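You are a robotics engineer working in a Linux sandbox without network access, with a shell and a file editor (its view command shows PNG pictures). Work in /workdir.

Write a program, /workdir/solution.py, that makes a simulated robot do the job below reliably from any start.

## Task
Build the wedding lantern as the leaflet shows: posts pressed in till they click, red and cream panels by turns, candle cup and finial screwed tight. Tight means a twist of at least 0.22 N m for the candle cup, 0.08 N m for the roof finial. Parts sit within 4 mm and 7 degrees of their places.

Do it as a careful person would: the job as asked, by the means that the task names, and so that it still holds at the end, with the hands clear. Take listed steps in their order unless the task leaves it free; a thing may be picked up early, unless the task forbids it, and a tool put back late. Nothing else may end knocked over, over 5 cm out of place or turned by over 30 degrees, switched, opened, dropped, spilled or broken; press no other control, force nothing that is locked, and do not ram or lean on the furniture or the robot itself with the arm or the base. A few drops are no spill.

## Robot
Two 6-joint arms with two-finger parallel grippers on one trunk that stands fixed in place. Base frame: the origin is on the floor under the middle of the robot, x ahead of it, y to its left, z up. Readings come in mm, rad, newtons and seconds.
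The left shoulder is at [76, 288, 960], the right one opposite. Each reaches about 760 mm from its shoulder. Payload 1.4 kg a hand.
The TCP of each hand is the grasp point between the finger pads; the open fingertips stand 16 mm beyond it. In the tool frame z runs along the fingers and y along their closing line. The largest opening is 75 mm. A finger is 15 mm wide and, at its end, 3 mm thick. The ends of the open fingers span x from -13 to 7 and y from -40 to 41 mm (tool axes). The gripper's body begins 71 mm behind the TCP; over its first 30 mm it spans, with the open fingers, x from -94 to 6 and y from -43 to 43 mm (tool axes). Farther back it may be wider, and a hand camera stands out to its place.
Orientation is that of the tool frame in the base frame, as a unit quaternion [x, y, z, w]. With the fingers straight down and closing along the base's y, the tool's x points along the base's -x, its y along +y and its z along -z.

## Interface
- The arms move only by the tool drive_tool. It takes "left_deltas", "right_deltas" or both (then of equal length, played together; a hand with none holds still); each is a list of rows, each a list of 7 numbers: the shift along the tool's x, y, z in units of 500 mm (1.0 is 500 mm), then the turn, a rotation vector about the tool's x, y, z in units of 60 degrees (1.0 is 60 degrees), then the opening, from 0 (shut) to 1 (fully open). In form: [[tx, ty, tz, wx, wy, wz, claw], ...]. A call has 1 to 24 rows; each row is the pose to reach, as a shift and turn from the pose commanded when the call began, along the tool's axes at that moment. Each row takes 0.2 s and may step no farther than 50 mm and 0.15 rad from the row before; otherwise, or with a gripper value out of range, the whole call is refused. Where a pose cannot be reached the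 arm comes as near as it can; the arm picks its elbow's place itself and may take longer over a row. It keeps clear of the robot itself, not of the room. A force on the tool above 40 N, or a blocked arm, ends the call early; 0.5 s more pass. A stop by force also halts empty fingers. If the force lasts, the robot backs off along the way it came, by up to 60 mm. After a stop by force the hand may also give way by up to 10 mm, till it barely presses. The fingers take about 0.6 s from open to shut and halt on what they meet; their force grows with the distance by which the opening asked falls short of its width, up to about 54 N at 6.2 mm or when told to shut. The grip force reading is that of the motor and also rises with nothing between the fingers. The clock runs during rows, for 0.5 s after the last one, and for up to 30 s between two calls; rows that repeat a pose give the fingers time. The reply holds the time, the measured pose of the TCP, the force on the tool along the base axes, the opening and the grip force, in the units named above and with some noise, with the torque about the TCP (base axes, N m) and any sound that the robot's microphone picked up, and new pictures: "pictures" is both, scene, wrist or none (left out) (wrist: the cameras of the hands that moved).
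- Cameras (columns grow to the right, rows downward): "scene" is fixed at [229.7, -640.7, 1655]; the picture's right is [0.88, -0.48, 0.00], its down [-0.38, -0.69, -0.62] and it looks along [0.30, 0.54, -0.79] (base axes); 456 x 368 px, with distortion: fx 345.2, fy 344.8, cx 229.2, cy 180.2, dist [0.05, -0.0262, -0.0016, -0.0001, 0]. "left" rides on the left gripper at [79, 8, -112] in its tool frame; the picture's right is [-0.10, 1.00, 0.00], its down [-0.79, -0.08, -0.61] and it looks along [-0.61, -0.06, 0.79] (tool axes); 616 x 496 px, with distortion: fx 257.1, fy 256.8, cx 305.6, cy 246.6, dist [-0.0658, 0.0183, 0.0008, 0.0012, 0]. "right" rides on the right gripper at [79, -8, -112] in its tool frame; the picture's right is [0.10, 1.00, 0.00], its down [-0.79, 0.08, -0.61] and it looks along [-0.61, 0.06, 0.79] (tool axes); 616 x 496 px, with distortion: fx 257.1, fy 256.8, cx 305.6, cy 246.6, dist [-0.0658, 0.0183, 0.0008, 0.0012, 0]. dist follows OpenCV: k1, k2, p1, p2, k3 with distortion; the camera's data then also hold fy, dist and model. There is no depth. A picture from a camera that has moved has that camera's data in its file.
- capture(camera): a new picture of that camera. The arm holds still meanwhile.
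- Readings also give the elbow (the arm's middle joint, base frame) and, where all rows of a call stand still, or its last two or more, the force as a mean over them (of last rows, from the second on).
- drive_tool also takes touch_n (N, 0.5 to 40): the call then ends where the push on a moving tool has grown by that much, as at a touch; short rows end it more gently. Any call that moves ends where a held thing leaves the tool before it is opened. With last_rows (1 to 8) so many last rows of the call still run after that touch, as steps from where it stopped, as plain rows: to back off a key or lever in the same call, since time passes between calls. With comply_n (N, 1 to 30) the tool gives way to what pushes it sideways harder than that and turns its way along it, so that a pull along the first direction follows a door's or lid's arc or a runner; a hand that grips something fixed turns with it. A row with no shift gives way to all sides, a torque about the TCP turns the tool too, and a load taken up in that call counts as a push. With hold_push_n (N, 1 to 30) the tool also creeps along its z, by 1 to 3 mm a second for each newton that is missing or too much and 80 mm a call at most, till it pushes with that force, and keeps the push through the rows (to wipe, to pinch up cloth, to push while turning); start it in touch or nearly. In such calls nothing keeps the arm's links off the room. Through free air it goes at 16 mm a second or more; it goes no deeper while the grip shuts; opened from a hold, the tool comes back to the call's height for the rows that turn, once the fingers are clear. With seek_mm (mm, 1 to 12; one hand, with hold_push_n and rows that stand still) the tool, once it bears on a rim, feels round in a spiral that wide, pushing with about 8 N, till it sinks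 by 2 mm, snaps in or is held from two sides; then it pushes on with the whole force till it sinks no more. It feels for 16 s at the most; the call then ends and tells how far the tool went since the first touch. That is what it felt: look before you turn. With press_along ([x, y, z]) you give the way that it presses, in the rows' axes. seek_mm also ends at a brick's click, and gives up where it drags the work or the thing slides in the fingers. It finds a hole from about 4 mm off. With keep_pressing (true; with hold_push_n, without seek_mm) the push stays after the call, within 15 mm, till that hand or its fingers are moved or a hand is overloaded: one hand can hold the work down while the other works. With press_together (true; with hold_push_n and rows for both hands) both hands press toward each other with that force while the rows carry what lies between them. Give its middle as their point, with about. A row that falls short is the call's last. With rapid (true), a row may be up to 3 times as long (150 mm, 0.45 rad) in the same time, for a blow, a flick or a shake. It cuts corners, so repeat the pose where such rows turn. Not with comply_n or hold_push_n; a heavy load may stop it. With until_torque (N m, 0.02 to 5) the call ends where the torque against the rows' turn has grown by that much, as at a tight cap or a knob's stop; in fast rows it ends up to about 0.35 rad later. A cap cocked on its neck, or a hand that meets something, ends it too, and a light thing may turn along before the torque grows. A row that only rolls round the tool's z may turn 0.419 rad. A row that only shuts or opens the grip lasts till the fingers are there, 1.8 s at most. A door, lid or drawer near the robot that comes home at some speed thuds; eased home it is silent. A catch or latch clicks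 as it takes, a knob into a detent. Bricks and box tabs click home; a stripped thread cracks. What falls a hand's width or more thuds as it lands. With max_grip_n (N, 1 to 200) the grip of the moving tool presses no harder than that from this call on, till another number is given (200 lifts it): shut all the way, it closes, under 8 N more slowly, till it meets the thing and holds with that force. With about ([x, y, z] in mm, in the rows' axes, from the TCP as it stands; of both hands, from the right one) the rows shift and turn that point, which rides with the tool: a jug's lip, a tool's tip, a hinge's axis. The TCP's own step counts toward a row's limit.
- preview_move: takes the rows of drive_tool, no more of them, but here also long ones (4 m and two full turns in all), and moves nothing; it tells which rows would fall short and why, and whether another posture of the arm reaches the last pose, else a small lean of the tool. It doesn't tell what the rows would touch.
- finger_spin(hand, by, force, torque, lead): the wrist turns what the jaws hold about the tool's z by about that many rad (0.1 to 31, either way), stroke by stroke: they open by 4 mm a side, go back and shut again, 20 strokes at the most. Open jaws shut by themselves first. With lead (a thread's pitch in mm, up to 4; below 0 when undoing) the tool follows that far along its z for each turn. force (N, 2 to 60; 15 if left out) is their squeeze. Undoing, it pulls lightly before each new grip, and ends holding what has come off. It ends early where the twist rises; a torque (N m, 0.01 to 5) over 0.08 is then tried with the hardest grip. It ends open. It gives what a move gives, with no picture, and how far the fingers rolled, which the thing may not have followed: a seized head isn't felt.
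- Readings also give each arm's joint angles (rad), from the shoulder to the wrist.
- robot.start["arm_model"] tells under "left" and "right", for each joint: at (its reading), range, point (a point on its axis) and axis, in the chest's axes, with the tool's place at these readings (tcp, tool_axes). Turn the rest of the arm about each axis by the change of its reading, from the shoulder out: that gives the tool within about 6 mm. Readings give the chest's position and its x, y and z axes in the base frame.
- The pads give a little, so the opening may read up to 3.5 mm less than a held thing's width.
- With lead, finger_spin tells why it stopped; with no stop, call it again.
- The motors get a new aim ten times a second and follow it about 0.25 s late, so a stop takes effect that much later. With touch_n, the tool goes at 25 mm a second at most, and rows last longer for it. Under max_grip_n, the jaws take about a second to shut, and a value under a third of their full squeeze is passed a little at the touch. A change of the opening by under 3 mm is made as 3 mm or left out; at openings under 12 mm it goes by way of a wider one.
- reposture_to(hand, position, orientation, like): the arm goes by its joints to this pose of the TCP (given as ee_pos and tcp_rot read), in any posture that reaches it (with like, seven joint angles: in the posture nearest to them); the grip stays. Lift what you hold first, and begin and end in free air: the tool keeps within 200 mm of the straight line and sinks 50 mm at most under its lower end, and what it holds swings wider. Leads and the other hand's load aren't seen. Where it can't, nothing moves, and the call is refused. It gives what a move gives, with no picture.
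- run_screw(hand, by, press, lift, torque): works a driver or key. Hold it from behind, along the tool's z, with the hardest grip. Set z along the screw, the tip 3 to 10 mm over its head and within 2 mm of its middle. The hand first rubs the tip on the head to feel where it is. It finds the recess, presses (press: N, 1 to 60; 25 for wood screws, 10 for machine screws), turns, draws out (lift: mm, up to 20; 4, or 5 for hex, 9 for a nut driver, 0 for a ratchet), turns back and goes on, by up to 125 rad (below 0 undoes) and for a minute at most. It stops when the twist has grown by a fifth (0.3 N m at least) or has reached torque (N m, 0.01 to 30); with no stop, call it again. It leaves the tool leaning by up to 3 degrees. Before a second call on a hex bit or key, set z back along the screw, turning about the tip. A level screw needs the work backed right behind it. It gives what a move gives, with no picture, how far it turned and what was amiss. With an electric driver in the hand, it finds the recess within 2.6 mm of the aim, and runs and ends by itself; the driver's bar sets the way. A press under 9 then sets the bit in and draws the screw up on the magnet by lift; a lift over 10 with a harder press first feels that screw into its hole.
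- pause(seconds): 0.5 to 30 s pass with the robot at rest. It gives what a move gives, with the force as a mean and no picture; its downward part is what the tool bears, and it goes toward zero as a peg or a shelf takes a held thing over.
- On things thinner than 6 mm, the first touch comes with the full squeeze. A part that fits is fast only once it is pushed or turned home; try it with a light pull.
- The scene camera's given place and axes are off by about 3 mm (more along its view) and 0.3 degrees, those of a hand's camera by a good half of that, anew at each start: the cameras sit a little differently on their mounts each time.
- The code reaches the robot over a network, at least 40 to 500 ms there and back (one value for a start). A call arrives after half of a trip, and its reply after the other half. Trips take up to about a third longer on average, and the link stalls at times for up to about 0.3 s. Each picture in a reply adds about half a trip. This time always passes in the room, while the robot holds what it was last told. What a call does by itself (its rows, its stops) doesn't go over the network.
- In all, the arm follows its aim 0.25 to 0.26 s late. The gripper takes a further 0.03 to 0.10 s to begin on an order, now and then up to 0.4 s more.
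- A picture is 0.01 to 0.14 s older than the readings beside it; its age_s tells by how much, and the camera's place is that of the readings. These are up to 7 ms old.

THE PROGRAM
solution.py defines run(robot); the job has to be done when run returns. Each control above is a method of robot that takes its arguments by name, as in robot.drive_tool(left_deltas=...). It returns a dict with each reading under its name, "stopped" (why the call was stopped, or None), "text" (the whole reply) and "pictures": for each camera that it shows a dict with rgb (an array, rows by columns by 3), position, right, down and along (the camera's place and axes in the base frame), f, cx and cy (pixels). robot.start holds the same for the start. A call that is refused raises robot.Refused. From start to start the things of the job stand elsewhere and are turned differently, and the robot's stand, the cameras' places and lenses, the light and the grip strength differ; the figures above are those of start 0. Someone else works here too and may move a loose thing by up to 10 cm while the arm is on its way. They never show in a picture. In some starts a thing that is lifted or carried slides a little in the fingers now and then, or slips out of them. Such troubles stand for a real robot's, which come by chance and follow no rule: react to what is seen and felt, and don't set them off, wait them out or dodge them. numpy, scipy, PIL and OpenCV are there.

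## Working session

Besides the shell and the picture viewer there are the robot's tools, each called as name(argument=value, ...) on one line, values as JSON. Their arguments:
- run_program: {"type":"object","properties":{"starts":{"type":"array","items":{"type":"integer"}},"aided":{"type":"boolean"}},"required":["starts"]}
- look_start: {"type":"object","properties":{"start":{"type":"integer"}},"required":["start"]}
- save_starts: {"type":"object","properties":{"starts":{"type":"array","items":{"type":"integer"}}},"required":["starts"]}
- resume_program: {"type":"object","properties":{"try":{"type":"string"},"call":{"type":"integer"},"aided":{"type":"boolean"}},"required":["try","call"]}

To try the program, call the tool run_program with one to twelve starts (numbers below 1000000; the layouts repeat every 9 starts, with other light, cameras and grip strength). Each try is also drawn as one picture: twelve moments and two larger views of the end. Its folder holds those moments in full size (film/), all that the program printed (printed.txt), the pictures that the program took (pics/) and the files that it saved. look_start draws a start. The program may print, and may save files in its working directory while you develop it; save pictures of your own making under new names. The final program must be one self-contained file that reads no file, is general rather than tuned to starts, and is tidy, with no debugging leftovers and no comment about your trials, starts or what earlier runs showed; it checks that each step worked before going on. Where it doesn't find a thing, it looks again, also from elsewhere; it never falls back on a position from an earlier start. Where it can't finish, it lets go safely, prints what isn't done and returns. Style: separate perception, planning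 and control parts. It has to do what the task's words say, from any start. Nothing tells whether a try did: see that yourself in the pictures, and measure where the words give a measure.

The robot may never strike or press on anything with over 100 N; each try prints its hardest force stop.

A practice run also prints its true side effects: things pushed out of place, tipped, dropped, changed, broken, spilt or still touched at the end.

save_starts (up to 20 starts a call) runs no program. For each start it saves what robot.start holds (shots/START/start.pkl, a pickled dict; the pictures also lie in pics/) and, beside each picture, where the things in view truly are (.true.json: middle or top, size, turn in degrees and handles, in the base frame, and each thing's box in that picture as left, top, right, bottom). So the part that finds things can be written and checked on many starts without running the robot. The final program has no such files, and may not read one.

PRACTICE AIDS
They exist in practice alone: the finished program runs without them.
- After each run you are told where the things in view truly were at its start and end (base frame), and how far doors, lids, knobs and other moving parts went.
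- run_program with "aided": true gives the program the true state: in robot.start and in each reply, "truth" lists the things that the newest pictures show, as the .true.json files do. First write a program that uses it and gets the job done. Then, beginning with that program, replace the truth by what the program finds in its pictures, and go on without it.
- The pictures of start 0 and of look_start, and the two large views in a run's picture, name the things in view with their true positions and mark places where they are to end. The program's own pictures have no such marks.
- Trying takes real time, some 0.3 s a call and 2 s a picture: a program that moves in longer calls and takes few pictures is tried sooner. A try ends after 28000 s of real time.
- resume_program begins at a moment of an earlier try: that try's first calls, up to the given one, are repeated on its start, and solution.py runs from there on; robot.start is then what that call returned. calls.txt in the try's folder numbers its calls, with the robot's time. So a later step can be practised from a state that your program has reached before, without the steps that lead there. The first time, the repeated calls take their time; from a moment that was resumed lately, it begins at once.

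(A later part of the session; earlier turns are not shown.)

```bash
cd /workdir; cat src/e_planning.py
```

```text
# ======================================================================================
# Planning
# ======================================================================================

RISE = 28.0             # how far over a grip the open fingers come and go
SEARCH = np.r_[np.zeros((2, 3)), ring(0.9, 0, 4), ring(1.7, 0, 6)]      # aims round a seat, try after try


class Stuck(Exception):
    """A step can't be done as things stand."""


def grip_pose(place, heading, pitch):
    return hand_pose(place, heading, pitch) @ level(*-PAD)


def round_grips(height, period=0.0, pitches=range(5, 80, 5)):
    """Grips on an upright cylinder as (penalty, tool poses that the thing's symmetry makes alike)."""
    step = period or 10 * DEG
    return [(pitch / 40, [grip_pose(Z * height, first + heading, pitch * DEG)
                          for heading in np.arange(0, 2 * np.pi - 1e-6, step)])
            for pitch in pitches for first in np.arange(0, step - 1e-6, 10 * DEG)]


def panel_grips():
    groups = []
    for pitch, ahead, depth in itertools.product(range(-15, 60, 5), (0, 5, 9), (5, 9, 14)):
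        grip = grip_pose((0, ahead, PANEL_TOP - depth), np.pi / 2, pitch * DEG)
        groups.append((abs(pitch - 15) / 60 + ahead / 30 + (14 - depth) / 30, [grip, level(yaw=np.pi) @ grip]))
    return groups


def crown_grips():
    groups = []
    for pitch, way in itertools.product(range(10, 70, 5), (-1, 1)):
        grip = grip_pose((52, 0, 11), way * np.pi / 2, pitch * DEG)
        groups.append((pitch / 40, [level(yaw=(index + 0.5) * np.pi / 3) @ grip for index in range(6)]))
    return groups


def eaves_grips():
    """Grips from above and below on the roof's edge, with the lower fingertip just off the table."""
    return [(0.0, [level(yaw=(index + 0.5) * np.pi / 3) @ hand_pose((-59.5, 0, 14), 0, 65 * DEG) @ level(z=-16, yaw=roll)])
            for index in range(6) for roll in (-np.pi / 2, np.pi / 2)]


def alike(shape, where):
    """The poses that the symmetry of a shape makes the same."""
    return [where @ level(yaw=yaw) for yaw in np.arange(0, 2 * np.pi - 1e-6, shape.period or 10 * DEG)]


def nearest_alike(shape, yaw, keyed=True):
    """The turn nearest to a given one at which a shape looks as it does unturned; any turn if it isn't keyed."""
    return yaw - wrap(yaw, shape.period) if shape.period and keyed else yaw


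def nearest_seat(thing, goal):
    """The pose just like a goal that is nearest to the thing's present turn."""
    return goal @ level(yaw=nearest_alike(thing.shape, yaw_of(inverse(goal) @ thing.pose)))


def sits(thing, base, seat):
    return thing.parent is base and math.dist(thing.mean[:3, 3], seat[:3, 3]) < 3.5


def tool_for(thing, goal):
    """The tool pose that brings a held thing to a goal."""
    return nearest_seat(thing, goal) @ inverse(thing.mean)


def stand(side, azimuth, out, up, pitch):
    """A tool pose that faces away from the shoulder; the angles are given in degrees."""
    place = SHOULDER[side] * [1, 1, 0] + turn(Z * azimuth * DEG) @ [out, 0, up]
    return hand_pose(place, azimuth * DEG, pitch * DEG)


def rest_pose(side):
    return stand(side, -10 * MIRROR[side], 300, 1000, 10)


OUTLOOKS = [(side, stand(side, *where)) for side, *where in (
    ("left", -25, 400, 1000, 15), ("right", 25, 400, 1000, 15), ("right", 30, 470, 940, 25), ("left", -35, 470, 940, 25),
    ("left", 5, 430, 980, 20), ("right", -10, 430, 980, 20), ("right", 45, 400, 960, 10), ("left", -50, 400, 960, 10))]


@dataclasses.dataclass
class Handling:
    """How a part is held and put in."""

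    grips: list
    width: float                # of the part between the pads
    depth: float                # how far over its seat it first meets the lantern
    play: np.ndarray            # how exactly it lies in its seat
    keyed: bool = True          # whether its seat sets its turn
    rolls: bool = False         # whether it is held by a round hub
    sideways: bool = False      # whether the fingers come from the side, not from above
    lift: float = 20.0          # how far it is raised straight out of where it waits
    slack: float = 0.8          # how near it has to be lined up
    rest: float = 2.0           # how far over its seat it may come to rest before it is pressed or screwed
    squeeze: float = 200.0
    spare: float = 16.0         # how much wider than the part the fingers open
    outside: float = 0.0        # how far outside its seat it is brought first
    ahead: float = 0.0          # how far ahead of its seat it is aimed
    watched: bool = False       # whether it takes the other hand's camera to see it go in
    loose: float = 1.0          # how far over its seat it surely still turns freely
    torque: float = 0.0         # to which it is tightened, in N m

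    @property
    def opening(self):
        return self.width + self.spare

    @property
    def height(self):
        """Where the pads hold it."""
        return apply(self.grips[0][1][0], PAD)[2]

    def mouth(self, seat):
        """Points round where the part goes in."""
        return apply(seat, ring(7, self.depth + 1, 8))

    def retreat(self, tool):
        """From a grip to where the open fingers are clear of the part."""
        return RISE * (-unit(tool[:3, 2] * [1, 1, 0]) + 0.2 * Z if self.sideways else Z)

    def approach(self, seat):
        """From the seat to where the part is brought first."""
        return Z * (self.depth + 10) + seat[:3, 0] * self.outside


DECK = Handling(round_grips(DECK_TOP + 11, np.pi / 3), 32.4, STUD_TOP - FOOT_TOP, spread(0.2, 1, 0.4, 0.3),
                keyed=False, rolls=True, slack=1.0, rest=3, spare=20, watched=True)
CUP = Handling(round_grips(21), 40, 8, spread(0.7, 0, 0.4, 0.7), rest=6.8, torque=0.33)
CANDLE = Handling(round_grips(29), 31, CUP_TOP - CUP_FLOOR, spread(0.3, 0, 0.4, 0.4), slack=0.6, rest=3, squeeze=20)
POST = Handling(round_grips(96), 12.8, POST_FOOT, spread(0.2, 0, 0.15, 0.3), lift=22, rest=9.7, spare=18)
PANEL = Handling(panel_grips(), 5, SLOT_DEPTH, np.array([0.2 * DEG, 1.0 * DEG, 0.4 * DEG, 0.2, 0.4, 0.2]),
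                 lift=30, slack=0.5, outside=18, ahead=0.5, watched=True)
CROWN = Handling(crown_grips(), 24.2, POST_TOP - POST_SHOULDER, spread(0.2, 0.5, 0.5, 0.5), rest=3)
ROOF = Handling(round_grips(48, np.pi / 3, range(5, 90, 5)), 26, CROWN_TOP - ROOF_SEAT, spread(0.3, 1.5, 1, 0.5),
                rolls=True, rest=3, spare=20, watched=True)
EAVES = Handling(eaves_grips(), 10, 0, np.zeros(6), squeeze=8, spare=10, sideways=True)
FINIAL = Handling(round_grips(11.5), 24, ROOF_STUD_TOP - ROOF_HUB_TOP, spread(0.7, 0, 0.4, 0.7),
                  slack=0.6, rest=11, loose=2.5, torque=0.17)


class Room:
    """What one arm, with all it carries, has to keep clear of."""

    def __init__(self, world, side, ignored=(), with_other_arm=True):
        self.arm, self.eye = world.arms[side], world.cameras[side].mean[:3, 3]
        carried = world.load_of(self.arm)
        self.load = [(thing.shape, inverse(self.arm.pose) @ thing.pose) for thing in carried if thing not in ignored]
        self.obstacles = []
        for thing in world.things:
            is_near = thing.found or (thing.root in (world.foot, world.rack) and thing.root.haunts)
            if is_near and thing not in carried and thing not in ignored:
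                self.add(thing.shape, thing.pose)
        for other in world.arms.values():
            for shape, where in other.bodies() if with_other_arm and other is not self.arm else ():
                self.add(shape, where, 15.0)

    def add(self, shape, where, berth=0.0):
        self.obstacles.append((shape, inverse(where), apply(where, shape.cloud), apply(where, shape.middle), berth))

    def gap(self, bodies, limit):
        """The least distance of these bodies from the obstacles and the table, up to a limit."""
        least = limit
        for shape, where in bodies:
            middle, cloud, back = apply(where, shape.middle), apply(where, shape.cloud), inverse(where)
            least = min(least, cloud[:, 2].min() - TABLE_Z)
            for other, other_back, other_cloud, other_middle, berth in self.obstacles:
                if math.dist(middle, other_middle) < shape.radius + other.radius + least + berth and least > -5:
                    least = min(other.distance(apply(other_back, cloud), least + berth),
                                shape.distance(apply(back, other_cloud), least + berth)) - berth
        return least

    def clearance(self, angles, width, limit=20.0, loaded=True):
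        bodies = self.arm.bodies(angles, width)
        load = [(shape, bodies[0][1] @ held) for shape, held in self.load if loaded]
        return min(self.gap(bodies[:1] + load, limit), self.gap(bodies[1:], limit + 6) - 6)

    def strain(self, tool, *moves):
        """How awkward a tool pose, and those that these moves lead to from it, are for the joints."""
        postures = [self.arm.angles_for(shifted(tool, move)) for move in (np.zeros(3), *moves)]
        margin = min(map(joint_margin, postures))
        if margin < 0.05:
            return np.inf
        elbow, (*_, swing, roll) = min(angles[2] for angles in postures), postures[0]
        return 6 * max(0.3 - margin, 0) + 2 * max(1.05 - elbow, 0) + 0.15 * roll ** 2 + 0.3 * (swing - np.pi / 2) ** 2

    def screened(self, tool, points):
        """The share of these points that the hand's camera can't see from a tool pose."""
        hidden = np.zeros(len(points), bool)
        for shape, back, *_ in self.obstacles:
            hidden |= shape.hides(apply(back @ tool, self.eye), apply(back, points), 2.0, 12.0)
        return hidden.mean()

    def best_pose(self, tools, how, seat=None):
        """The easiest of these tool poses for taking a part, or for putting it into a seat in plain view, as (cost, pose)."""
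        best, approach = (np.inf, None), Z * RISE if seat is None else how.approach(seat)
        for cost, index in sorted((self.strain(tool, approach, Z * RISE), index) for index, tool in enumerate(tools)):
            if cost >= best[0]:
                break
            tool = tools[index]
            raised = tool if how.sideways else shifted(tool, Z * approach[2] / 2)
            stages = ((tool, how.width), (tool, how.opening), (raised, how.opening), (shifted(tool, how.retreat(tool)), how.opening))
            gap = min(self.clearance(self.arm.angles_for(where), width, 8.0, loaded=False) for where, width in stages)
            cost += (8 - gap) ** 2 / 40
            if seat is not None:
                cost += 2 * self.screened(raised, how.mouth(seat))
            if gap > 1 and cost < best[0]:
                best = cost, tool
        return best

    def plain_view(self, tool, points):
        """A free pose near a tool pose at which these points, which ride on the tool, show against the table."""
        best = np.inf, tool
        for away, heading in [(0, 0), *itertools.product((20, 40, 60, 85), np.arange(12) * np.pi / 6)]:
            moved = shifted(tool, turn(Z * heading) @ X * away)
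            eye, angles = apply(moved, self.eye), self.arm.angles_for(moved)
            rays = apply(moved, points) - eye
            cost = away + 200 * self.screened(moved, eye + rays * (TABLE_Z - eye[2]) / np.minimum(rays[:, 2:], -1))
            if cost < best[0] and joint_margin(angles) > 0.08 and self.clearance(angles, self.arm.width) > 9:
                best = cost, moved
        return best[1]

    def route(self, goal, width):
        """A free way to a posture, as a list of joint angles with straight lines between them."""
        ends = [self.arm.angles, goal]
        if joint_margin(ends[1]) < 0:
            raise Stuck("a place is out of reach")
        if self.shortest_way(ends, width, 12.0):
            return ends
        nodes = ends + self.via_points([self.arm.pose, self.arm.bodies(goal)[0][1]])
        for berth in (12.0, 7.0, 3.5):
            way = self.shortest_way(nodes, width, berth)
            if way:
                return way
        raise Stuck("there is no free way for the arm")

    def shortest_way(self, nodes, width, berth):
        """A way from the first node to the second that keeps a berth, or less of it near its ends."""
        end_gaps = np.array([self.clearance(angles, width, berth) for angles in nodes[:2]])
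        end_gaps = np.minimum(0.7 * end_gaps, end_gaps - 0.7)
        places = np.array([tool_pose(self.arm.side, angles)[:3, 3] for angles in nodes])
        turns = np.linalg.norm(np.array(nodes)[:, None] - nodes, axis=2)
        lengths = np.linalg.norm(places[:, None] - places, axis=2) + 100 * turns + 30

        def is_free(first, second):
            count = int(lengths[first, second] / 14) + 2
            for share in sorted(np.linspace(0, 1, count), key=lambda share: abs(share - 0.5)):
                angles = nodes[first] + share * (nodes[second] - nodes[first])
                away = np.linalg.norm(tool_pose(self.arm.side, angles)[:3, 3] - places[:2], axis=1)
                if self.clearance(angles, width, berth + 1) < min(berth, (end_gaps + away * berth / 90).min()):
                    return False
            return True

        checked = set()
        while True:
            distances, before = dijkstra(lengths, indices=0, return_predecessors=True)
            if np.isinf(distances[1]):
                return None
            way = [1]
            while way[0] != 0:
                way.insert(0, before[way[0]])
            for leg in zip(way, way[1:]):
                if leg not in checked and not is_free(*leg):
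                    lengths[leg] = lengths[leg[::-1]] = np.inf
                    break
                checked.add(leg)
            else:
                return [nodes[index] for index in way]

    def via_points(self, tools):
        """Postures above and short of these tool poses, pitched up as far as the reach asks."""
        nodes = []
        for tool, up, back in itertools.product(tools, (0, 30, 70, 120, 170), (0, 50, 120)):
            inward = -turn(Z * bearing(self.arm.side, tool[:3, 3])) @ X
            for pitch in np.arange(0, 60, 8) * DEG if up or back else ():
                lifted = pose(turn(np.cross(Z, inward) * pitch) @ tool[:3, :3], tool[:3, 3] + Z * up + inward * back)
                angles = self.arm.angles_for(lifted)
                if joint_margin(angles) > 0.06:
                    nodes += [angles] if self.clearance(angles, self.arm.width) > 6 else []
                    break
        return nodes


def plan_transfer(world, thing, how, goal, sides=SIDES, start=None):
    """The arm and the grip, in the thing's frame, that best take it to a pose or one just like it."""
    best, start = (np.inf, None, None), thing.pose if start is None else start
    for side in sides:
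        room = Room(world, side, world.load_of(thing), with_other_arm=False)
        for penalty, group in sorted(how.grips, key=lambda grip: grip[0]):
            if penalty >= best[0]:
                break
            cost = penalty + room.best_pose([goal @ grip for grip in group], how, goal)[0]
            if cost < best[0]:
                taking, tool = room.best_pose([start @ grip for grip in group], how)
                if cost + taking < best[0]:
                    best = cost + taking, side, inverse(start) @ tool
    return best[1:]


def plan_putting(world, thing, how, goal):
    """The best tool pose for putting a held thing at a pose or one just like it, or None."""
    tools = [where @ inverse(thing.mean) for where in alike(thing.shape, goal)]
    return Room(world, thing.parent.side, [thing], with_other_arm=False).best_pose(tools, how, goal)[1]


def can_bring(world, thing, how, goal, sides=SIDES):
    """Whether a hand can take a thing to a pose; if it is held, then in its present grip."""
    if thing.is_held:
        return plan_putting(world, thing, how, goal) is not None
    return plan_transfer(world, thing, how, goal, sides)[0] is not None


def plan_watch(world, side, thing, goal):
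    """A free tool pose from which a hand's camera sees the other hand put a thing in, from the side."""
    room, worker = Room(world, side), thing.parent
    for shape, where in worker.bodies(worker.angles_for(goal @ inverse(thing.mean))):
        room.add(shape, where, 15.0)
    points = np.vstack([apply(where, thing.shape.cloud[::5]) for where in (goal, thing.pose)])
    middle, other_way = points.mean(0), unit((thing.place - world.cameras[worker.side].place)[:2])
    sight, best = turn(-Y * 17 * DEG) @ Z, (np.inf, None)
    for turned, pitch, away in itertools.product(range(-80, 81, 20), (15, 30, 45, 60), (230, 280, 330, 400)):
        heading = bearing(side, middle) + turned * DEG
        tool = hand_pose((0, 0, 0), heading, pitch * DEG)
        tool[:3, 3] = middle - apply(tool, room.eye + away * sight)
        cost = room.strain(tool) + away / 200 + 1.5 * (other_way @ [np.cos(heading), np.sin(heading)]) ** 2
        if cost < best[0]:
            cost += 4 * room.screened(tool, points)
        if cost < best[0] and room.clearance(room.arm.angles_for(tool), room.arm.width, 25) > 20:
            best = cost, tool
    return best[1]


def plan_stroke(world, thing, how):
    """The arm, the first and last heading and the pitch of the best clockwise stroke round a screwed part."""
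    best, place = (-8, None), thing.place + Z * how.height
    for side, pitch in itertools.product(SIDES, np.arange(10, 65, 5) * DEG):
        room, run = Room(world, side, [thing], with_other_arm=False), []
        for heading in bearing(side, place) + np.arange(55, -56, -5) * DEG:
            angles = room.arm.angles_for(grip_pose(place, heading, pitch))
            if joint_margin(angles) < 0.12 or room.clearance(angles, how.opening, 8.0) < 4:
                run = []
                continue
            run = (run if sum(ease for _, ease in run) > 0 else []) + [(heading, min((angles[2] - Arm.STRETCHED) / (8 * DEG) + 0.5, 1))]
            score = sum(ease for _, ease in run) - pitch / (8 * DEG)
            if score > best[0] and room.best_pose([grip_pose(place, run[len(run) // 2][0], pitch)], how)[0] < np.inf:
                best = score, side, run[0][0], heading, pitch
    if best[1] is None:
        raise Stuck(f"there is no room to turn the {thing.name}")
    return best[1:]


def gaps(places, things):
    """How far places on the table are from the nearest of these things, as seen from above."""
    result = np.full(len(places), 500.0)
    for thing in things:
        edges = ConvexHull(apply(thing.pose, thing.shape.cloud)[:, :2]).equations
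        result = np.minimum(result, (places[:, :2] @ edges[:, :2].T + edges[:, 2]).max(1))
    return result


def lack(amount, wanted):
    return np.maximum(wanted - amount, 0) ** 2


def plan_site(world, table):
    """Where the lantern has to stand for the right hand to reach all its slots, and the left its top."""
    places = table.places
    costs = (lack(-world.arms["right"].reach(places), -466) / 55
             + lack(-world.arms["left"].reach(places), -590) / 1500 + lack(table.margin(places), 78) / 45
             + lack(gaps(places, [world.rack]), 125) / 300 + np.linalg.norm(places - world.foot.place, axis=1) / 150)
    return places[costs.argmin()]


def corner_yaw(site):
    """The deck's turn at which a corner points at the right shoulder."""
    return bearing("right", site)


def plan_slots(deck):
    """The slots of the three red panels and of the three cream ones between them."""
    far_corner = round((corner_yaw(deck.place) - yaw_of(deck.pose)) / (np.pi / 3))
    return [slot_pose(far_corner + step) for step in (-1, -3, 1, -2, 0, 2)]


def distance_from_way(places, start, end):
    along = np.clip((places - start) @ (end - start) / max(math.dist(start, end) ** 2, 1), 0, 1)
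    return np.linalg.norm(places - start - np.multiply.outer(along, end - start), axis=-1)


def in_the_way(thing, start, site):
    """Whether a thing stands too near the lantern's way to its site."""
    size = thing.shape.radius
    return distance_from_way(thing.place, start, site) < size + 75 or math.dist(thing.place, site) < max(size + 100, 160)


def plan_spots(world, table, thing, site, arm):
    """Free places on the table, the best first, where a thing can wait for an arm out of the lantern's way."""
    places, size = table.places, thing.shape.radius
    room = gaps(places, [other for other in world.known() if other is not thing])
    costs = (arm.reach(places) / 100 + np.linalg.norm(places - thing.place, axis=1) / 300
             + lack(table.margin(places), size + 45) / 60 + lack(room, size + 50) / 200
             + lack(gaps(places, [world.rack]), size + 110) / 1000
             + lack(np.linalg.norm(places - site, axis=1), size + 150) / 400
             + lack(distance_from_way(places, world.foot.place, site), size + 100) / 20)
    for other in (world.crown, world.roof):
        if other is not thing and other.parent is None:
            costs += lack(distance_from_way(places, SHOULDER["left"] * [1, 1, 0] + Z * TABLE_Z, other.place), size + 90) / 1500
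    costs[(room < size + 6) | (table.margin(places) < 0.7 * size) | (arm.reach(places) > 660)] = np.inf
    while costs.min() < np.inf:
        spot = places[costs.argmin()]
        costs[np.linalg.norm(places - spot, axis=1) < 25] = np.inf
        yield level(*spot)
```

```bash
cd /workdir; cat src/f_control.py src/c_belief.py
```

```text
# ======================================================================================
# Control
# ======================================================================================

class Halted(Stuck):
    """The robot ended a move early."""


class Hand:
    """Moves one arm to true poses."""

    def __init__(self, robot, world, side):
        self.robot, self.world, self.side, self.arm = robot, world, side, world.arms[side]
        self.aim = self.arm.reading         # the pose last commanded, in the readings' terms
        self.trim = np.eye(4)               # how far the command has to lie beyond the wanted reading
        self.aim_is_sure = False
        self.opening, self.squeeze = self.arm.width, 200.0
        self.reply, self.said = robot.start, ""

    def call(self, control, **arguments):
        self.reply = control(**arguments)
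        self.said += self.reply["text"]
        self.world.read(self.reply)
        return self.reply

    def drive(self, aims, openings=None, **options):
        """Plays commanded poses as rows, with the present opening of the fingers or one for each."""
        rows, claws = [], []
        for aim, opening in zip(aims, openings or itertools.repeat(self.opening)):
            last = rows[-1] if rows else self.aim
            step = inverse(last) @ aim
            count = int(max(np.linalg.norm(step[:3, 3]) / 45, np.linalg.norm(turn_vector(step)) / 0.14)) + 1
            rows += [between(last, aim, (index + 1) / count) for index in range(count)]
            claws += [float(np.clip(opening / FULL_OPENING, 0, 1))] * count
        for first in range(0, len(rows), 24):
            steps = [inverse(self.aim) @ row for row in rows[first:first + 24]]
            deltas = [[*map(float, step[:3, 3] / 500), *map(float, turn_vector(step) / (60 * DEG)), claw]
                      for step, claw in zip(steps, claws[first:])]
            self.call(self.robot.drive_tool, **{f"{self.side}_deltas": deltas}, **options)
            self.aim = rows[first:first + 24][-1]
            if self.reply["stopped"] or "out of reach" in self.reply["text"]:
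                self.aim, self.trim, self.aim_is_sure = self.arm.reading, np.eye(4), False
                raise Halted(self.reply["stopped"] or "the arm fell short")

    def regain_aim(self):
        """Commands the present pose outright, since rows only add to a command that a stop has changed."""
        if not self.aim_is_sure:
            self.aim, self.trim, self.aim_is_sure = self.arm.reading, np.eye(4), True
            self.call(self.robot.reposture_to, hand=self.side, position=self.aim[:3, 3].tolist(),
                      orientation=Rotation.from_matrix(self.aim[:3, :3]).as_quat().tolist(),
                      like=list(self.reply[f"{self.side}_joint angles"]))

    def reading_for(self, target):
        angles = self.arm.angles_for(target)
        if joint_margin(angles) < -0.02:
            raise Stuck("a place is out of reach")
        return tool_pose(self.side, angles)

    def slide(self, target, step=12.0, **options):
        """Goes straight to a true pose."""
        goal = self.reading_for(target) @ self.trim
        way = inverse(self.aim) @ goal
        count = int(max(np.linalg.norm(way[:3, 3]), 250 * np.linalg.norm(turn_vector(way))) / step) + 1
        self.drive([between(self.aim, goal, (index + 1) / count) for index in range(count)], **options)

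    def travel(self, target, step=30.0, opening=None):
        """Goes to a true pose round all that is in the way; the fingers change their opening in free air."""
        self.regain_aim()
        room = Room(self.world, self.side)
        if opening is not None and abs(opening - self.opening) > 3:
            widths = np.linspace(self.opening, opening, 4)
            if any(room.clearance(self.arm.angles, width) < 6 for width in widths):
                for angles in room.via_points([self.arm.pose]):
                    if all(room.clearance(angles, width) > 10 for width in widths):
                        self.follow(room.route(angles, self.arm.width), step)
                        break
            self.set_opening(opening)
        self.follow(room.route(self.arm.angles_for(target), self.arm.width), step)
        self.learn_lag()

    def follow(self, way, step):
        """Plays a list of joint angles, easing in and out of each leg."""
        self.trim, aims = np.eye(4), []
        for start, end in zip(way, way[1:]):
            leg = inverse(tool_pose(self.side, start)) @ tool_pose(self.side, end)
            length = max(np.linalg.norm(leg[:3, 3]), 250 * np.linalg.norm(turn_vector(leg)))
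            shares = np.linspace(0, np.pi, int(1.4 * length / step) + 3)[1:]
            aims += [tool_pose(self.side, start + (end - start) * (1 - np.cos(share)) / 2) for share in shares]
        self.drive(aims)

    def leant(self, target, point):
        """The target, leant a little about a point on the tool if that spares the first joint a move."""
        wrist, pivot = apply(target, -TCP_FROM_WRIST), apply(target, point)
        across = turn(Z * bearing(self.side, wrist)) @ Y
        lever = wrist - pivot
        angle = (apply(self.arm.pose, -TCP_FROM_WRIST) - wrist) @ across / np.linalg.norm(np.cross(lever, across))
        if abs(angle) > 0.9 * DEG:
            return target
        return level(*pivot) @ pose(turn(unit(np.cross(lever, across)) * angle)) @ level(*-pivot) @ target

    def learn_lag(self):
        """Averages how far the tool rests off its command; it hunts round that place."""
        self.trim = between(self.trim, inverse(self.arm.reading) @ self.aim, 0.3)

    def miss(self, target, point):
        """How far the command would have to move a point on the tool to reach a true pose; height counts less."""
        aim = self.reading_for(target) @ self.trim
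        turned = np.linalg.norm(turn_vector(inverse(aim) @ self.aim))
        return max(np.linalg.norm((apply(aim, point) - apply(self.aim, point)) * [1, 1, 0.3]), turned / DEG * 0.7)

    def settle(self, target, point=np.zeros(3)):
        """Makes a small, exact move in free air."""
        self.slide(self.leant(target, point), 4)
        self.learn_lag()

    def press(self, target, force, point):
        """Goes to a true pose while it pushes down at a point of the room with a growing force, and lets up."""
        start, end = self.aim, self.reading_for(target) @ self.trim
        shares = np.linspace(0, 1, int(force / 4) + 3)
        loads = [pushing(self.side, between(start, end, share), -Z * force * share, point) for share in shares]
        try:
            self.drive(loads[1:] + loads[-1:] * 2)
            self.drive([pushing(self.side, end, -Z * force * share, point) for share in shares[-2::-1]])
        except Halted:
            self.drive([end])

    def haul(self, target, force):
        """Slides a thing that the fingers hold to a true pose, pulling and lifting with a force."""
        start = self.arm.pose
        way = (target - start)[:3, 3]
        readings = [self.reading_for(between(start, target, share))
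                    for share in np.linspace(0, 1, int(np.linalg.norm(way) / 6) + 4)]
        self.drive([pushing(self.side, reading, force * (unit(way) + Z), reading[:3, 3]) for reading in readings])
        self.drive([between(self.aim, readings[-1], share) for share in (0.5, 1)])
        self.trim = np.eye(4)

    def sweep(self, targets):
        """Goes through a row of true poses that lie close together."""
        self.drive([self.reading_for(target) @ self.trim for target in targets])

    def stroke(self, targets):
        """Shuts the open fingers, sweeps through true poses, opens them and comes back."""
        aims = [self.aim] + [self.reading_for(target) @ self.trim for target in targets]
        self.drive(aims + aims[-1:] + aims[::-1], [0] * (len(aims) + 1) + [self.opening] * len(aims), max_grip_n=200)

    def wind(self, targets, torque):
        """Turns something clockwise pose by pose, and tells whether it came to resist with a torque."""
        for target in targets:
            self.sweep([target])
            if self.twist() > torque + 0.08:
                return True
        return False

    def twist(self):
        """The torque about the upright with which the hand turns something clockwise."""
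        lag = turn_vector(self.arm.reading @ inverse(self.aim))[2]
        return (0.8 * STIFFNESS[5] * lag + self.reply[f"{self.side}_moment"][2]) / 2

    def set_opening(self, opening, squeeze=200.0):
        self.opening, self.squeeze = opening, squeeze
        self.drive([self.aim], max_grip_n=squeeze)
        return self.arm.width

    def load(self):
        """The thing that the fingers are believed to hold, if any."""
        return next((thing for thing in self.world.things if thing.parent is self.arm), None)

    def force(self):
        return np.array(self.reply[f"{self.side}_wrist_force"])

    def view(self, camera=None):
        """A new picture of this hand's camera or of the scene, with the arm at rest."""
        self.drive([self.aim], pictures="scene" if camera else "wrist")
        return View(self.world, camera or self.side, self.reply["pictures"][camera or self.side])

    def look(self, *first):
        """Which things a new picture shows where they are believed to be."""
        return observe(self.view(), first)


# ======================================================================================
# Perception: what is believed about the robot and the parts
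# ======================================================================================

def spread(tilt, yaw, across, up):
    """Standard deviations of a twist; the angles are given in degrees."""
    return np.array([tilt * DEG, tilt * DEG, yaw * DEG, across, across, up])


class Belief:
    """The joint covariance of all frames."""

    def __init__(self):
        self.frames, self.covariance = [], np.zeros((0, 0))

    def add(self, frame, deviations):
        self.frames.append(frame)
        start = len(self.covariance)
        self.covariance = block_diag(self.covariance, np.diag(np.square(deviations)))
        return np.arange(start, len(self.covariance))

    def shift(self, step):
        for frame in self.frames:
            frame.shift(step[frame.slots])

    def means(self):
        return [frame.mean.copy() for frame in self.frames]

    def restore(self, means):
        for frame, mean in zip(self.frames, means):
            frame.mean = mean.copy()

    @contextlib.contextmanager
    def on_trial(self):
        """Whatever is learnt inside this block is forgotten after it."""
        means, covariance = self.means(), self.covariance.copy()
        yield
        self.restore(means)
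        self.covariance = covariance

    def gain(self, jacobian, information, noise):
        """The Kalman gain for a measurement given by its information, blurred by a noise."""
        cross = self.covariance @ jacobian.T
        return cross @ np.linalg.inv(np.eye(len(noise)) + information @ (jacobian @ cross + noise))

    def sharpen(self, jacobian, information, noise):
        change = self.gain(jacobian, information, noise) @ information @ jacobian @ self.covariance
        self.covariance -= (change + change.T) / 2

    def measure(self, jacobian, residual, deviations):
        """Takes in a direct measurement."""
        information, noise = np.diag(1 / np.square(deviations)), np.zeros((len(residual),) * 2)
        self.shift(self.gain(jacobian, information, noise) @ information @ residual)
        self.sharpen(jacobian, information, noise)


class Frame:
    """A frame with an uncertain pose in its parent, or in the room where it has none."""

    def __init__(self, belief, parent, mean, deviations):
        self.belief, self.parent, self.mean = belief, parent, mean
        self.slots = belief.add(self, deviations)

    @property
    def pose(self):
        return self.parent.pose @ self.mean if self.parent else self.mean

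    @property
    def place(self):
        return self.pose[:3, 3]

    def parent_twist(self):
        return self.parent.twist() if self.parent else np.zeros((6, len(self.belief.covariance)))

    def twist(self):
        """How this frame moves in the room with each of the belief's unknowns."""
        result = self.parent_twist()
        result[:, self.slots] += adjoint(self.pose)
        return result

    def twist_against(self, other):
        """How this frame moves against another one, in its own axes."""
        return adjoint(inverse(self.pose)) @ (self.twist() - other.twist())

    def shift(self, step):
        self.mean = self.mean @ pose(turn(step[:3]), step[3:])

    def rides_on(self, other):
        return self is other or (self.parent is not None and self.parent.rides_on(other))

    def loosen(self, deviations, about=np.eye(4)):
        """Allows for an unseen small motion, given in the axes of a pose in this frame."""
        root = adjoint(about) * deviations
        self.belief.covariance[np.ix_(self.slots, self.slots)] += root @ root.T

    def put(self, parent, mean, deviations):
        """Forgets the old pose."""
        self.parent, self.mean = parent, mean
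        self.belief.covariance[self.slots] = self.belief.covariance[:, self.slots] = 0
        self.loosen(deviations)

    def attach(self, parent):
        """Lets the frame ride on another parent from now on, without moving it."""
        where, before = self.pose, self.twist()
        self.parent, self.mean = parent, inverse(parent.pose) @ where if parent else where
        change = np.eye(len(self.belief.covariance))
        change[self.slots] = adjoint(inverse(where)) @ (before - self.parent_twist())
        self.belief.covariance = change @ self.belief.covariance @ change.T


class Arm(Frame):
    """The true tool frame of an arm.

    Its unknowns are the joints' offsets, their sag under gravity, a part of the joints' error
    that changes as they move, shifts at the shoulder and at the tool, and the play of the first
    joint: half its width, and where in it the arm now lies.
    """

    OFFSET, SAG, DRIFT, BASE, TIP = slice(0, 6), slice(6, 12), slice(12, 18), slice(18, 21), slice(21, 24)
    PLAY, SLACK = 24, 25
    STRETCHED = 50 * DEG                    # with a straighter elbow the readings are less to be trusted
    DRIFT_SIZE = np.array([0.08, 0.15, 0.2, 0.3, 0.25, 0.25]) * DEG

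    def __init__(self, belief, trunk, side):
        deviations = np.r_[np.array([1, 2, 2, 3, 2, 2]) * DEG, np.array([0, 1, 1, 1, 0.5, 0.5]) * DEG,
                           self.DRIFT_SIZE, [2.0] * 3, [1.0] * 3, 0.04 * DEG, 0.15 * DEG]
        super().__init__(belief, trunk, np.r_[np.zeros(24), 0.19 * DEG, 0], deviations)
        self.side, self.reading, self.angles, self.width = side, None, None, FULL_OPENING
        self.motor = None                   # the last angle of the first joint's motor
        self.cached = None, None

    def read(self, reply):
        side = self.side
        self.reading = pose(Rotation.from_quat(reply[f"{side}_tcp_rot"]).as_matrix(), reply[f"{side}_ee_pos"])
        angles = joint_angles(side, self.reading)
        rough = np.delete(reply[f"{side}_joint angles"], 2)
        if angles is None or np.abs(angles - rough).max() > 0.02:
            angles = rough
        if self.angles is not None:
            travel = np.abs(angles - self.angles)
            self.drift(np.exp(-travel / 0.6 - travel.max() / 3), min(travel.max() * 10, 0.08))
            self.take_up_play(angles[0])
            stretch = min(angles[2], self.STRETCHED) - min(self.angles[2], self.STRETCHED)
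            slots = self.slots[self.BASE]
            self.belief.covariance[slots, slots] += (np.array([0.35, 0.35, 0.2]) * stretch / DEG) ** 2
        self.angles, self.motor, self.width = angles, angles[0], reply[f"{side}_width"]
        self.cached = None, None

    def take_up_play(self, motor):
        """Follows the first joint's motor, which drags the arm along only at the ends of the play.

        After a long step the arm coasts on, to anywhere in the play.
        """
        step, self.motor = motor - self.motor, motor
        play, slack, covariance = self.slots[self.PLAY], self.slots[self.SLACK], self.belief.covariance
        self.mean[self.SLACK] -= step
        if abs(step) > DEG:
            self.mean[self.SLACK] = covariance[slack] = covariance[:, slack] = 0
            covariance[slack, slack] = self.mean[self.PLAY] ** 2
        elif abs(self.mean[self.SLACK]) > abs(self.mean[self.PLAY]) + 0.05 * DEG:
            sign = np.sign(self.mean[self.SLACK])
            self.mean[self.SLACK] = sign * self.mean[self.PLAY]
            covariance[slack] = sign * covariance[play]
            covariance[:, slack] = sign * covariance[:, play]
        covariance[slack, slack] += min(abs(step), 0.05 * DEG) ** 2

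    def drift(self, kept, jitter):
        slots, covariance = self.slots[self.DRIFT], self.belief.covariance
        self.mean[self.DRIFT] *= kept
        covariance[slots] *= kept[:, None]
        covariance[:, slots] *= kept
        covariance[slots, slots] += (1 - kept ** 2 + jitter) * self.DRIFT_SIZE ** 2

    def allow_for_contact(self):
        """An arm that bears on something bends more than its motors tell."""
        slots = self.slots[self.DRIFT]
        self.belief.covariance[slots, slots] += (3 * self.DRIFT_SIZE) ** 2

    def shift(self, step):
        self.mean = self.mean + step

    def gravity(self, angles):
        """The hand's weight as a torque on each joint, in units of a 300 mm lever."""
        frames, axes = joint_frames(self.side, angles)
        levers = apply(frames[-1], (-44, 0, -110)) - frames[:6, :3, 3]
        return (np.cross(levers, -Z) * axes).sum(1) / 300

    def joint_error(self, angles):
        error = self.mean[self.OFFSET] + self.mean[self.SAG] * self.gravity(angles) + self.mean[self.DRIFT]
        error[0] += self.mean[self.SLACK]
        return error

    def chain(self, angles):
        """The true frames and axes of the joints, on the trunk, at these readings."""
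        frames, axes = joint_frames(self.side, angles + self.joint_error(angles))
        frames[:, :3, 3] += self.mean[self.BASE]
        frames[-1] = frames[-1] @ level(*self.mean[self.TIP])
        return frames, axes

    def present_chain(self):
        if self.cached[0] != self.mean.tobytes():
            frames, axes = self.chain(self.angles)
            frames[-1] = frames[-1] @ inverse(tool_pose(self.side, self.angles)) @ self.reading
            self.cached = self.mean.tobytes(), (frames, axes, self.gravity(self.angles))
        return self.cached[1]

    @property
    def pose(self):
        return self.parent.pose @ self.present_chain()[0][-1]

    def reach(self, places):
        """How far places lie from the shoulder, as seen from above."""
        shoulder = apply(self.parent.pose, SHOULDER[self.side] + self.mean[self.BASE])
        return np.linalg.norm((places - shoulder)[..., :2], axis=-1)

    def twist(self):
        frames, axes, gravity = self.present_chain()
        joints = np.c_[axes, np.cross(frames[:6, :3, 3], axes)].T
        own = np.c_[joints, joints * gravity, joints, np.eye(6)[:, 3:], adjoint(frames[-1])[:, 3:],
                    np.zeros(6), joints[:, 0]]
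        result = self.parent.twist()
        result[:, self.slots] += adjoint(self.parent.pose) @ own
        return result

    def angles_for(self, target):
        """The joint readings at which the tool truly has this pose, or None."""
        local = shifted(inverse(self.parent.pose) @ target @ level(*-self.mean[self.TIP]), -self.mean[self.BASE])
        true = joint_angles(self.side, local)
        if true is None:
            return None
        angles = true - self.joint_error(true - self.mean[self.OFFSET])
        step = angles[0] - self.angles[0]
        if abs(step) > 0.03 * DEG:
            angles[0] += self.mean[self.SLACK] + np.sign(step) * abs(self.mean[self.PLAY]) * (abs(step) < DEG)
        return angles

    def bodies(self, angles=None, width=None):
        """The gripper, its camera and the links as pairs of shape and pose."""
        frames = self.parent.pose @ (self.present_chain() if angles is None else self.chain(angles))[0]
        gripper = gripper_shape(round(self.width if width is None else width))
        links = [(shape, frames[joint]) for joint, shape in LINK_SHAPES.items()]
        return [(gripper, frames[-1]), (CAMERA_SHAPE, frames[-1])] + links


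class Thing(Frame):
    """A part of the lantern, or the rack. It counts only once it has been found."""

    def __init__(self, belief, name, shape):
        super().__init__(belief, None, np.eye(4), np.zeros(6))
        self.name, self.shape, self.found = name, shape, False
        self.haunts = {}                    # its poses on the things that it has stood on or is meant for

    @property
    def root(self):
        """The lowest thing of those that this one stands on."""
        return self.parent.root if isinstance(self.parent, Thing) else self

    @property
    def is_held(self):
        return isinstance(self.parent, Arm)


def camera_pose(picture):
    axes = np.array([picture["right"], picture["down"], picture["along"]], float).T
    return pose(Rotation.from_matrix(axes).as_matrix(), picture["position"])


class World:
    """The arms, the cameras and the parts."""

    def __init__(self, start):
        belief = self.belief = Belief()
        trunk = Frame(belief, None, np.eye(4), spread(0.5, 0.3, 5, 3))
        self.arms = {side: Arm(belief, trunk, side) for side in SIDES}
        self.read(start)
        self.cameras = {"scene": Frame(belief, None, camera_pose(start["pictures"]["scene"]), spread(0.3, 0.3, 3, 5))}
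        for side, arm in self.arms.items():
            mount = inverse(arm.reading) @ camera_pose(start["pictures"][side])
            self.cameras[side] = Frame(belief, arm, mount, spread(0.25, 0.25, 1.3, 1.8))
        self.things = []
        self.rack, self.foot = self.add("rack", rack_shape()), self.add("foot", foot_shape())
        self.deck, self.roof = self.add("deck", deck_shape()), self.add("roof", roof_shape())
        self.crown, self.cup = self.add("crown", crown_shape()), self.add("candle cup", cup_shape())
        self.candle, self.finial = self.add("candle", candle_shape()), self.add("finial", finial_shape())
        self.loose = list(self.things)
        self.posts = [self.add(f"post {index + 1}", post_shape()) for index in range(6)]
        self.panels = [self.add(f"{name} panel {index + 1}", panel_shape(colour))
                       for name, colour in (("red", "red"), ("cream", "white")) for index in range(3)]
        for index, (post, panel) in enumerate(zip(self.posts, self.panels)):
            post.put(self.rack, post_in_rack(index), spread(0.4, 0, 0.4, 0.2))
            panel.put(self.rack, panel_in_rack(index), spread(0.4, 0.4, 0.4, 0.2))

    def add(self, name, shape):
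        self.things.append(Thing(self.belief, name, shape))
        return self.things[-1]

    def read(self, reply):
        for arm in self.arms.values():
            arm.read(reply)

    def known(self):
        return [thing for thing in self.things if thing.found]

    def load_of(self, carrier):
        """The carrier, if it is a part, and all that rides on it."""
        return [thing for thing in self.things if thing.rides_on(carrier)]

    def mark(self, thing, found):
        for rider in self.load_of(thing):
            rider.found = found

    def lose(self, thing):
        if not thing.is_held:
            thing.haunts[thing.parent] = thing.mean
        thing.attach(None)
        self.mark(thing, False)


def take_hold(arm, thing, grip, rolls):
    """Lets a thing ride on a hand, centred between the pads; held by a round part, it may roll between them."""
    thing.haunts[thing.parent] = thing.mean
    thing.attach(arm)
    thing.loosen(np.array([1.0 * DEG, 1.0 * DEG, 1.0 * DEG, 0.5, 1.5, 0.3]), grip)
    tool, held = inverse(thing.mean @ grip), [0, 2, 4]
    link = adjoint(inverse(grip)) @ thing.twist_against(arm)
    arm.belief.measure(link[held], np.r_[turn_vector(tool), tool[:3, 3]][held], np.array([0.3 * DEG, 0.5 * DEG, 0.3]))
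    thing.loosen(spread(0, 5 * rolls, 0, 0))


def allow_for_slip(thing, size=1.0):
    """A held thing can swing and slide between the pads."""
    thing.loosen(size * np.array([0.1 * DEG, 1.0 * DEG, 0.1 * DEG, 0.5, 0.05, 0.5]), inverse(thing.mean) @ level(*PAD))
```

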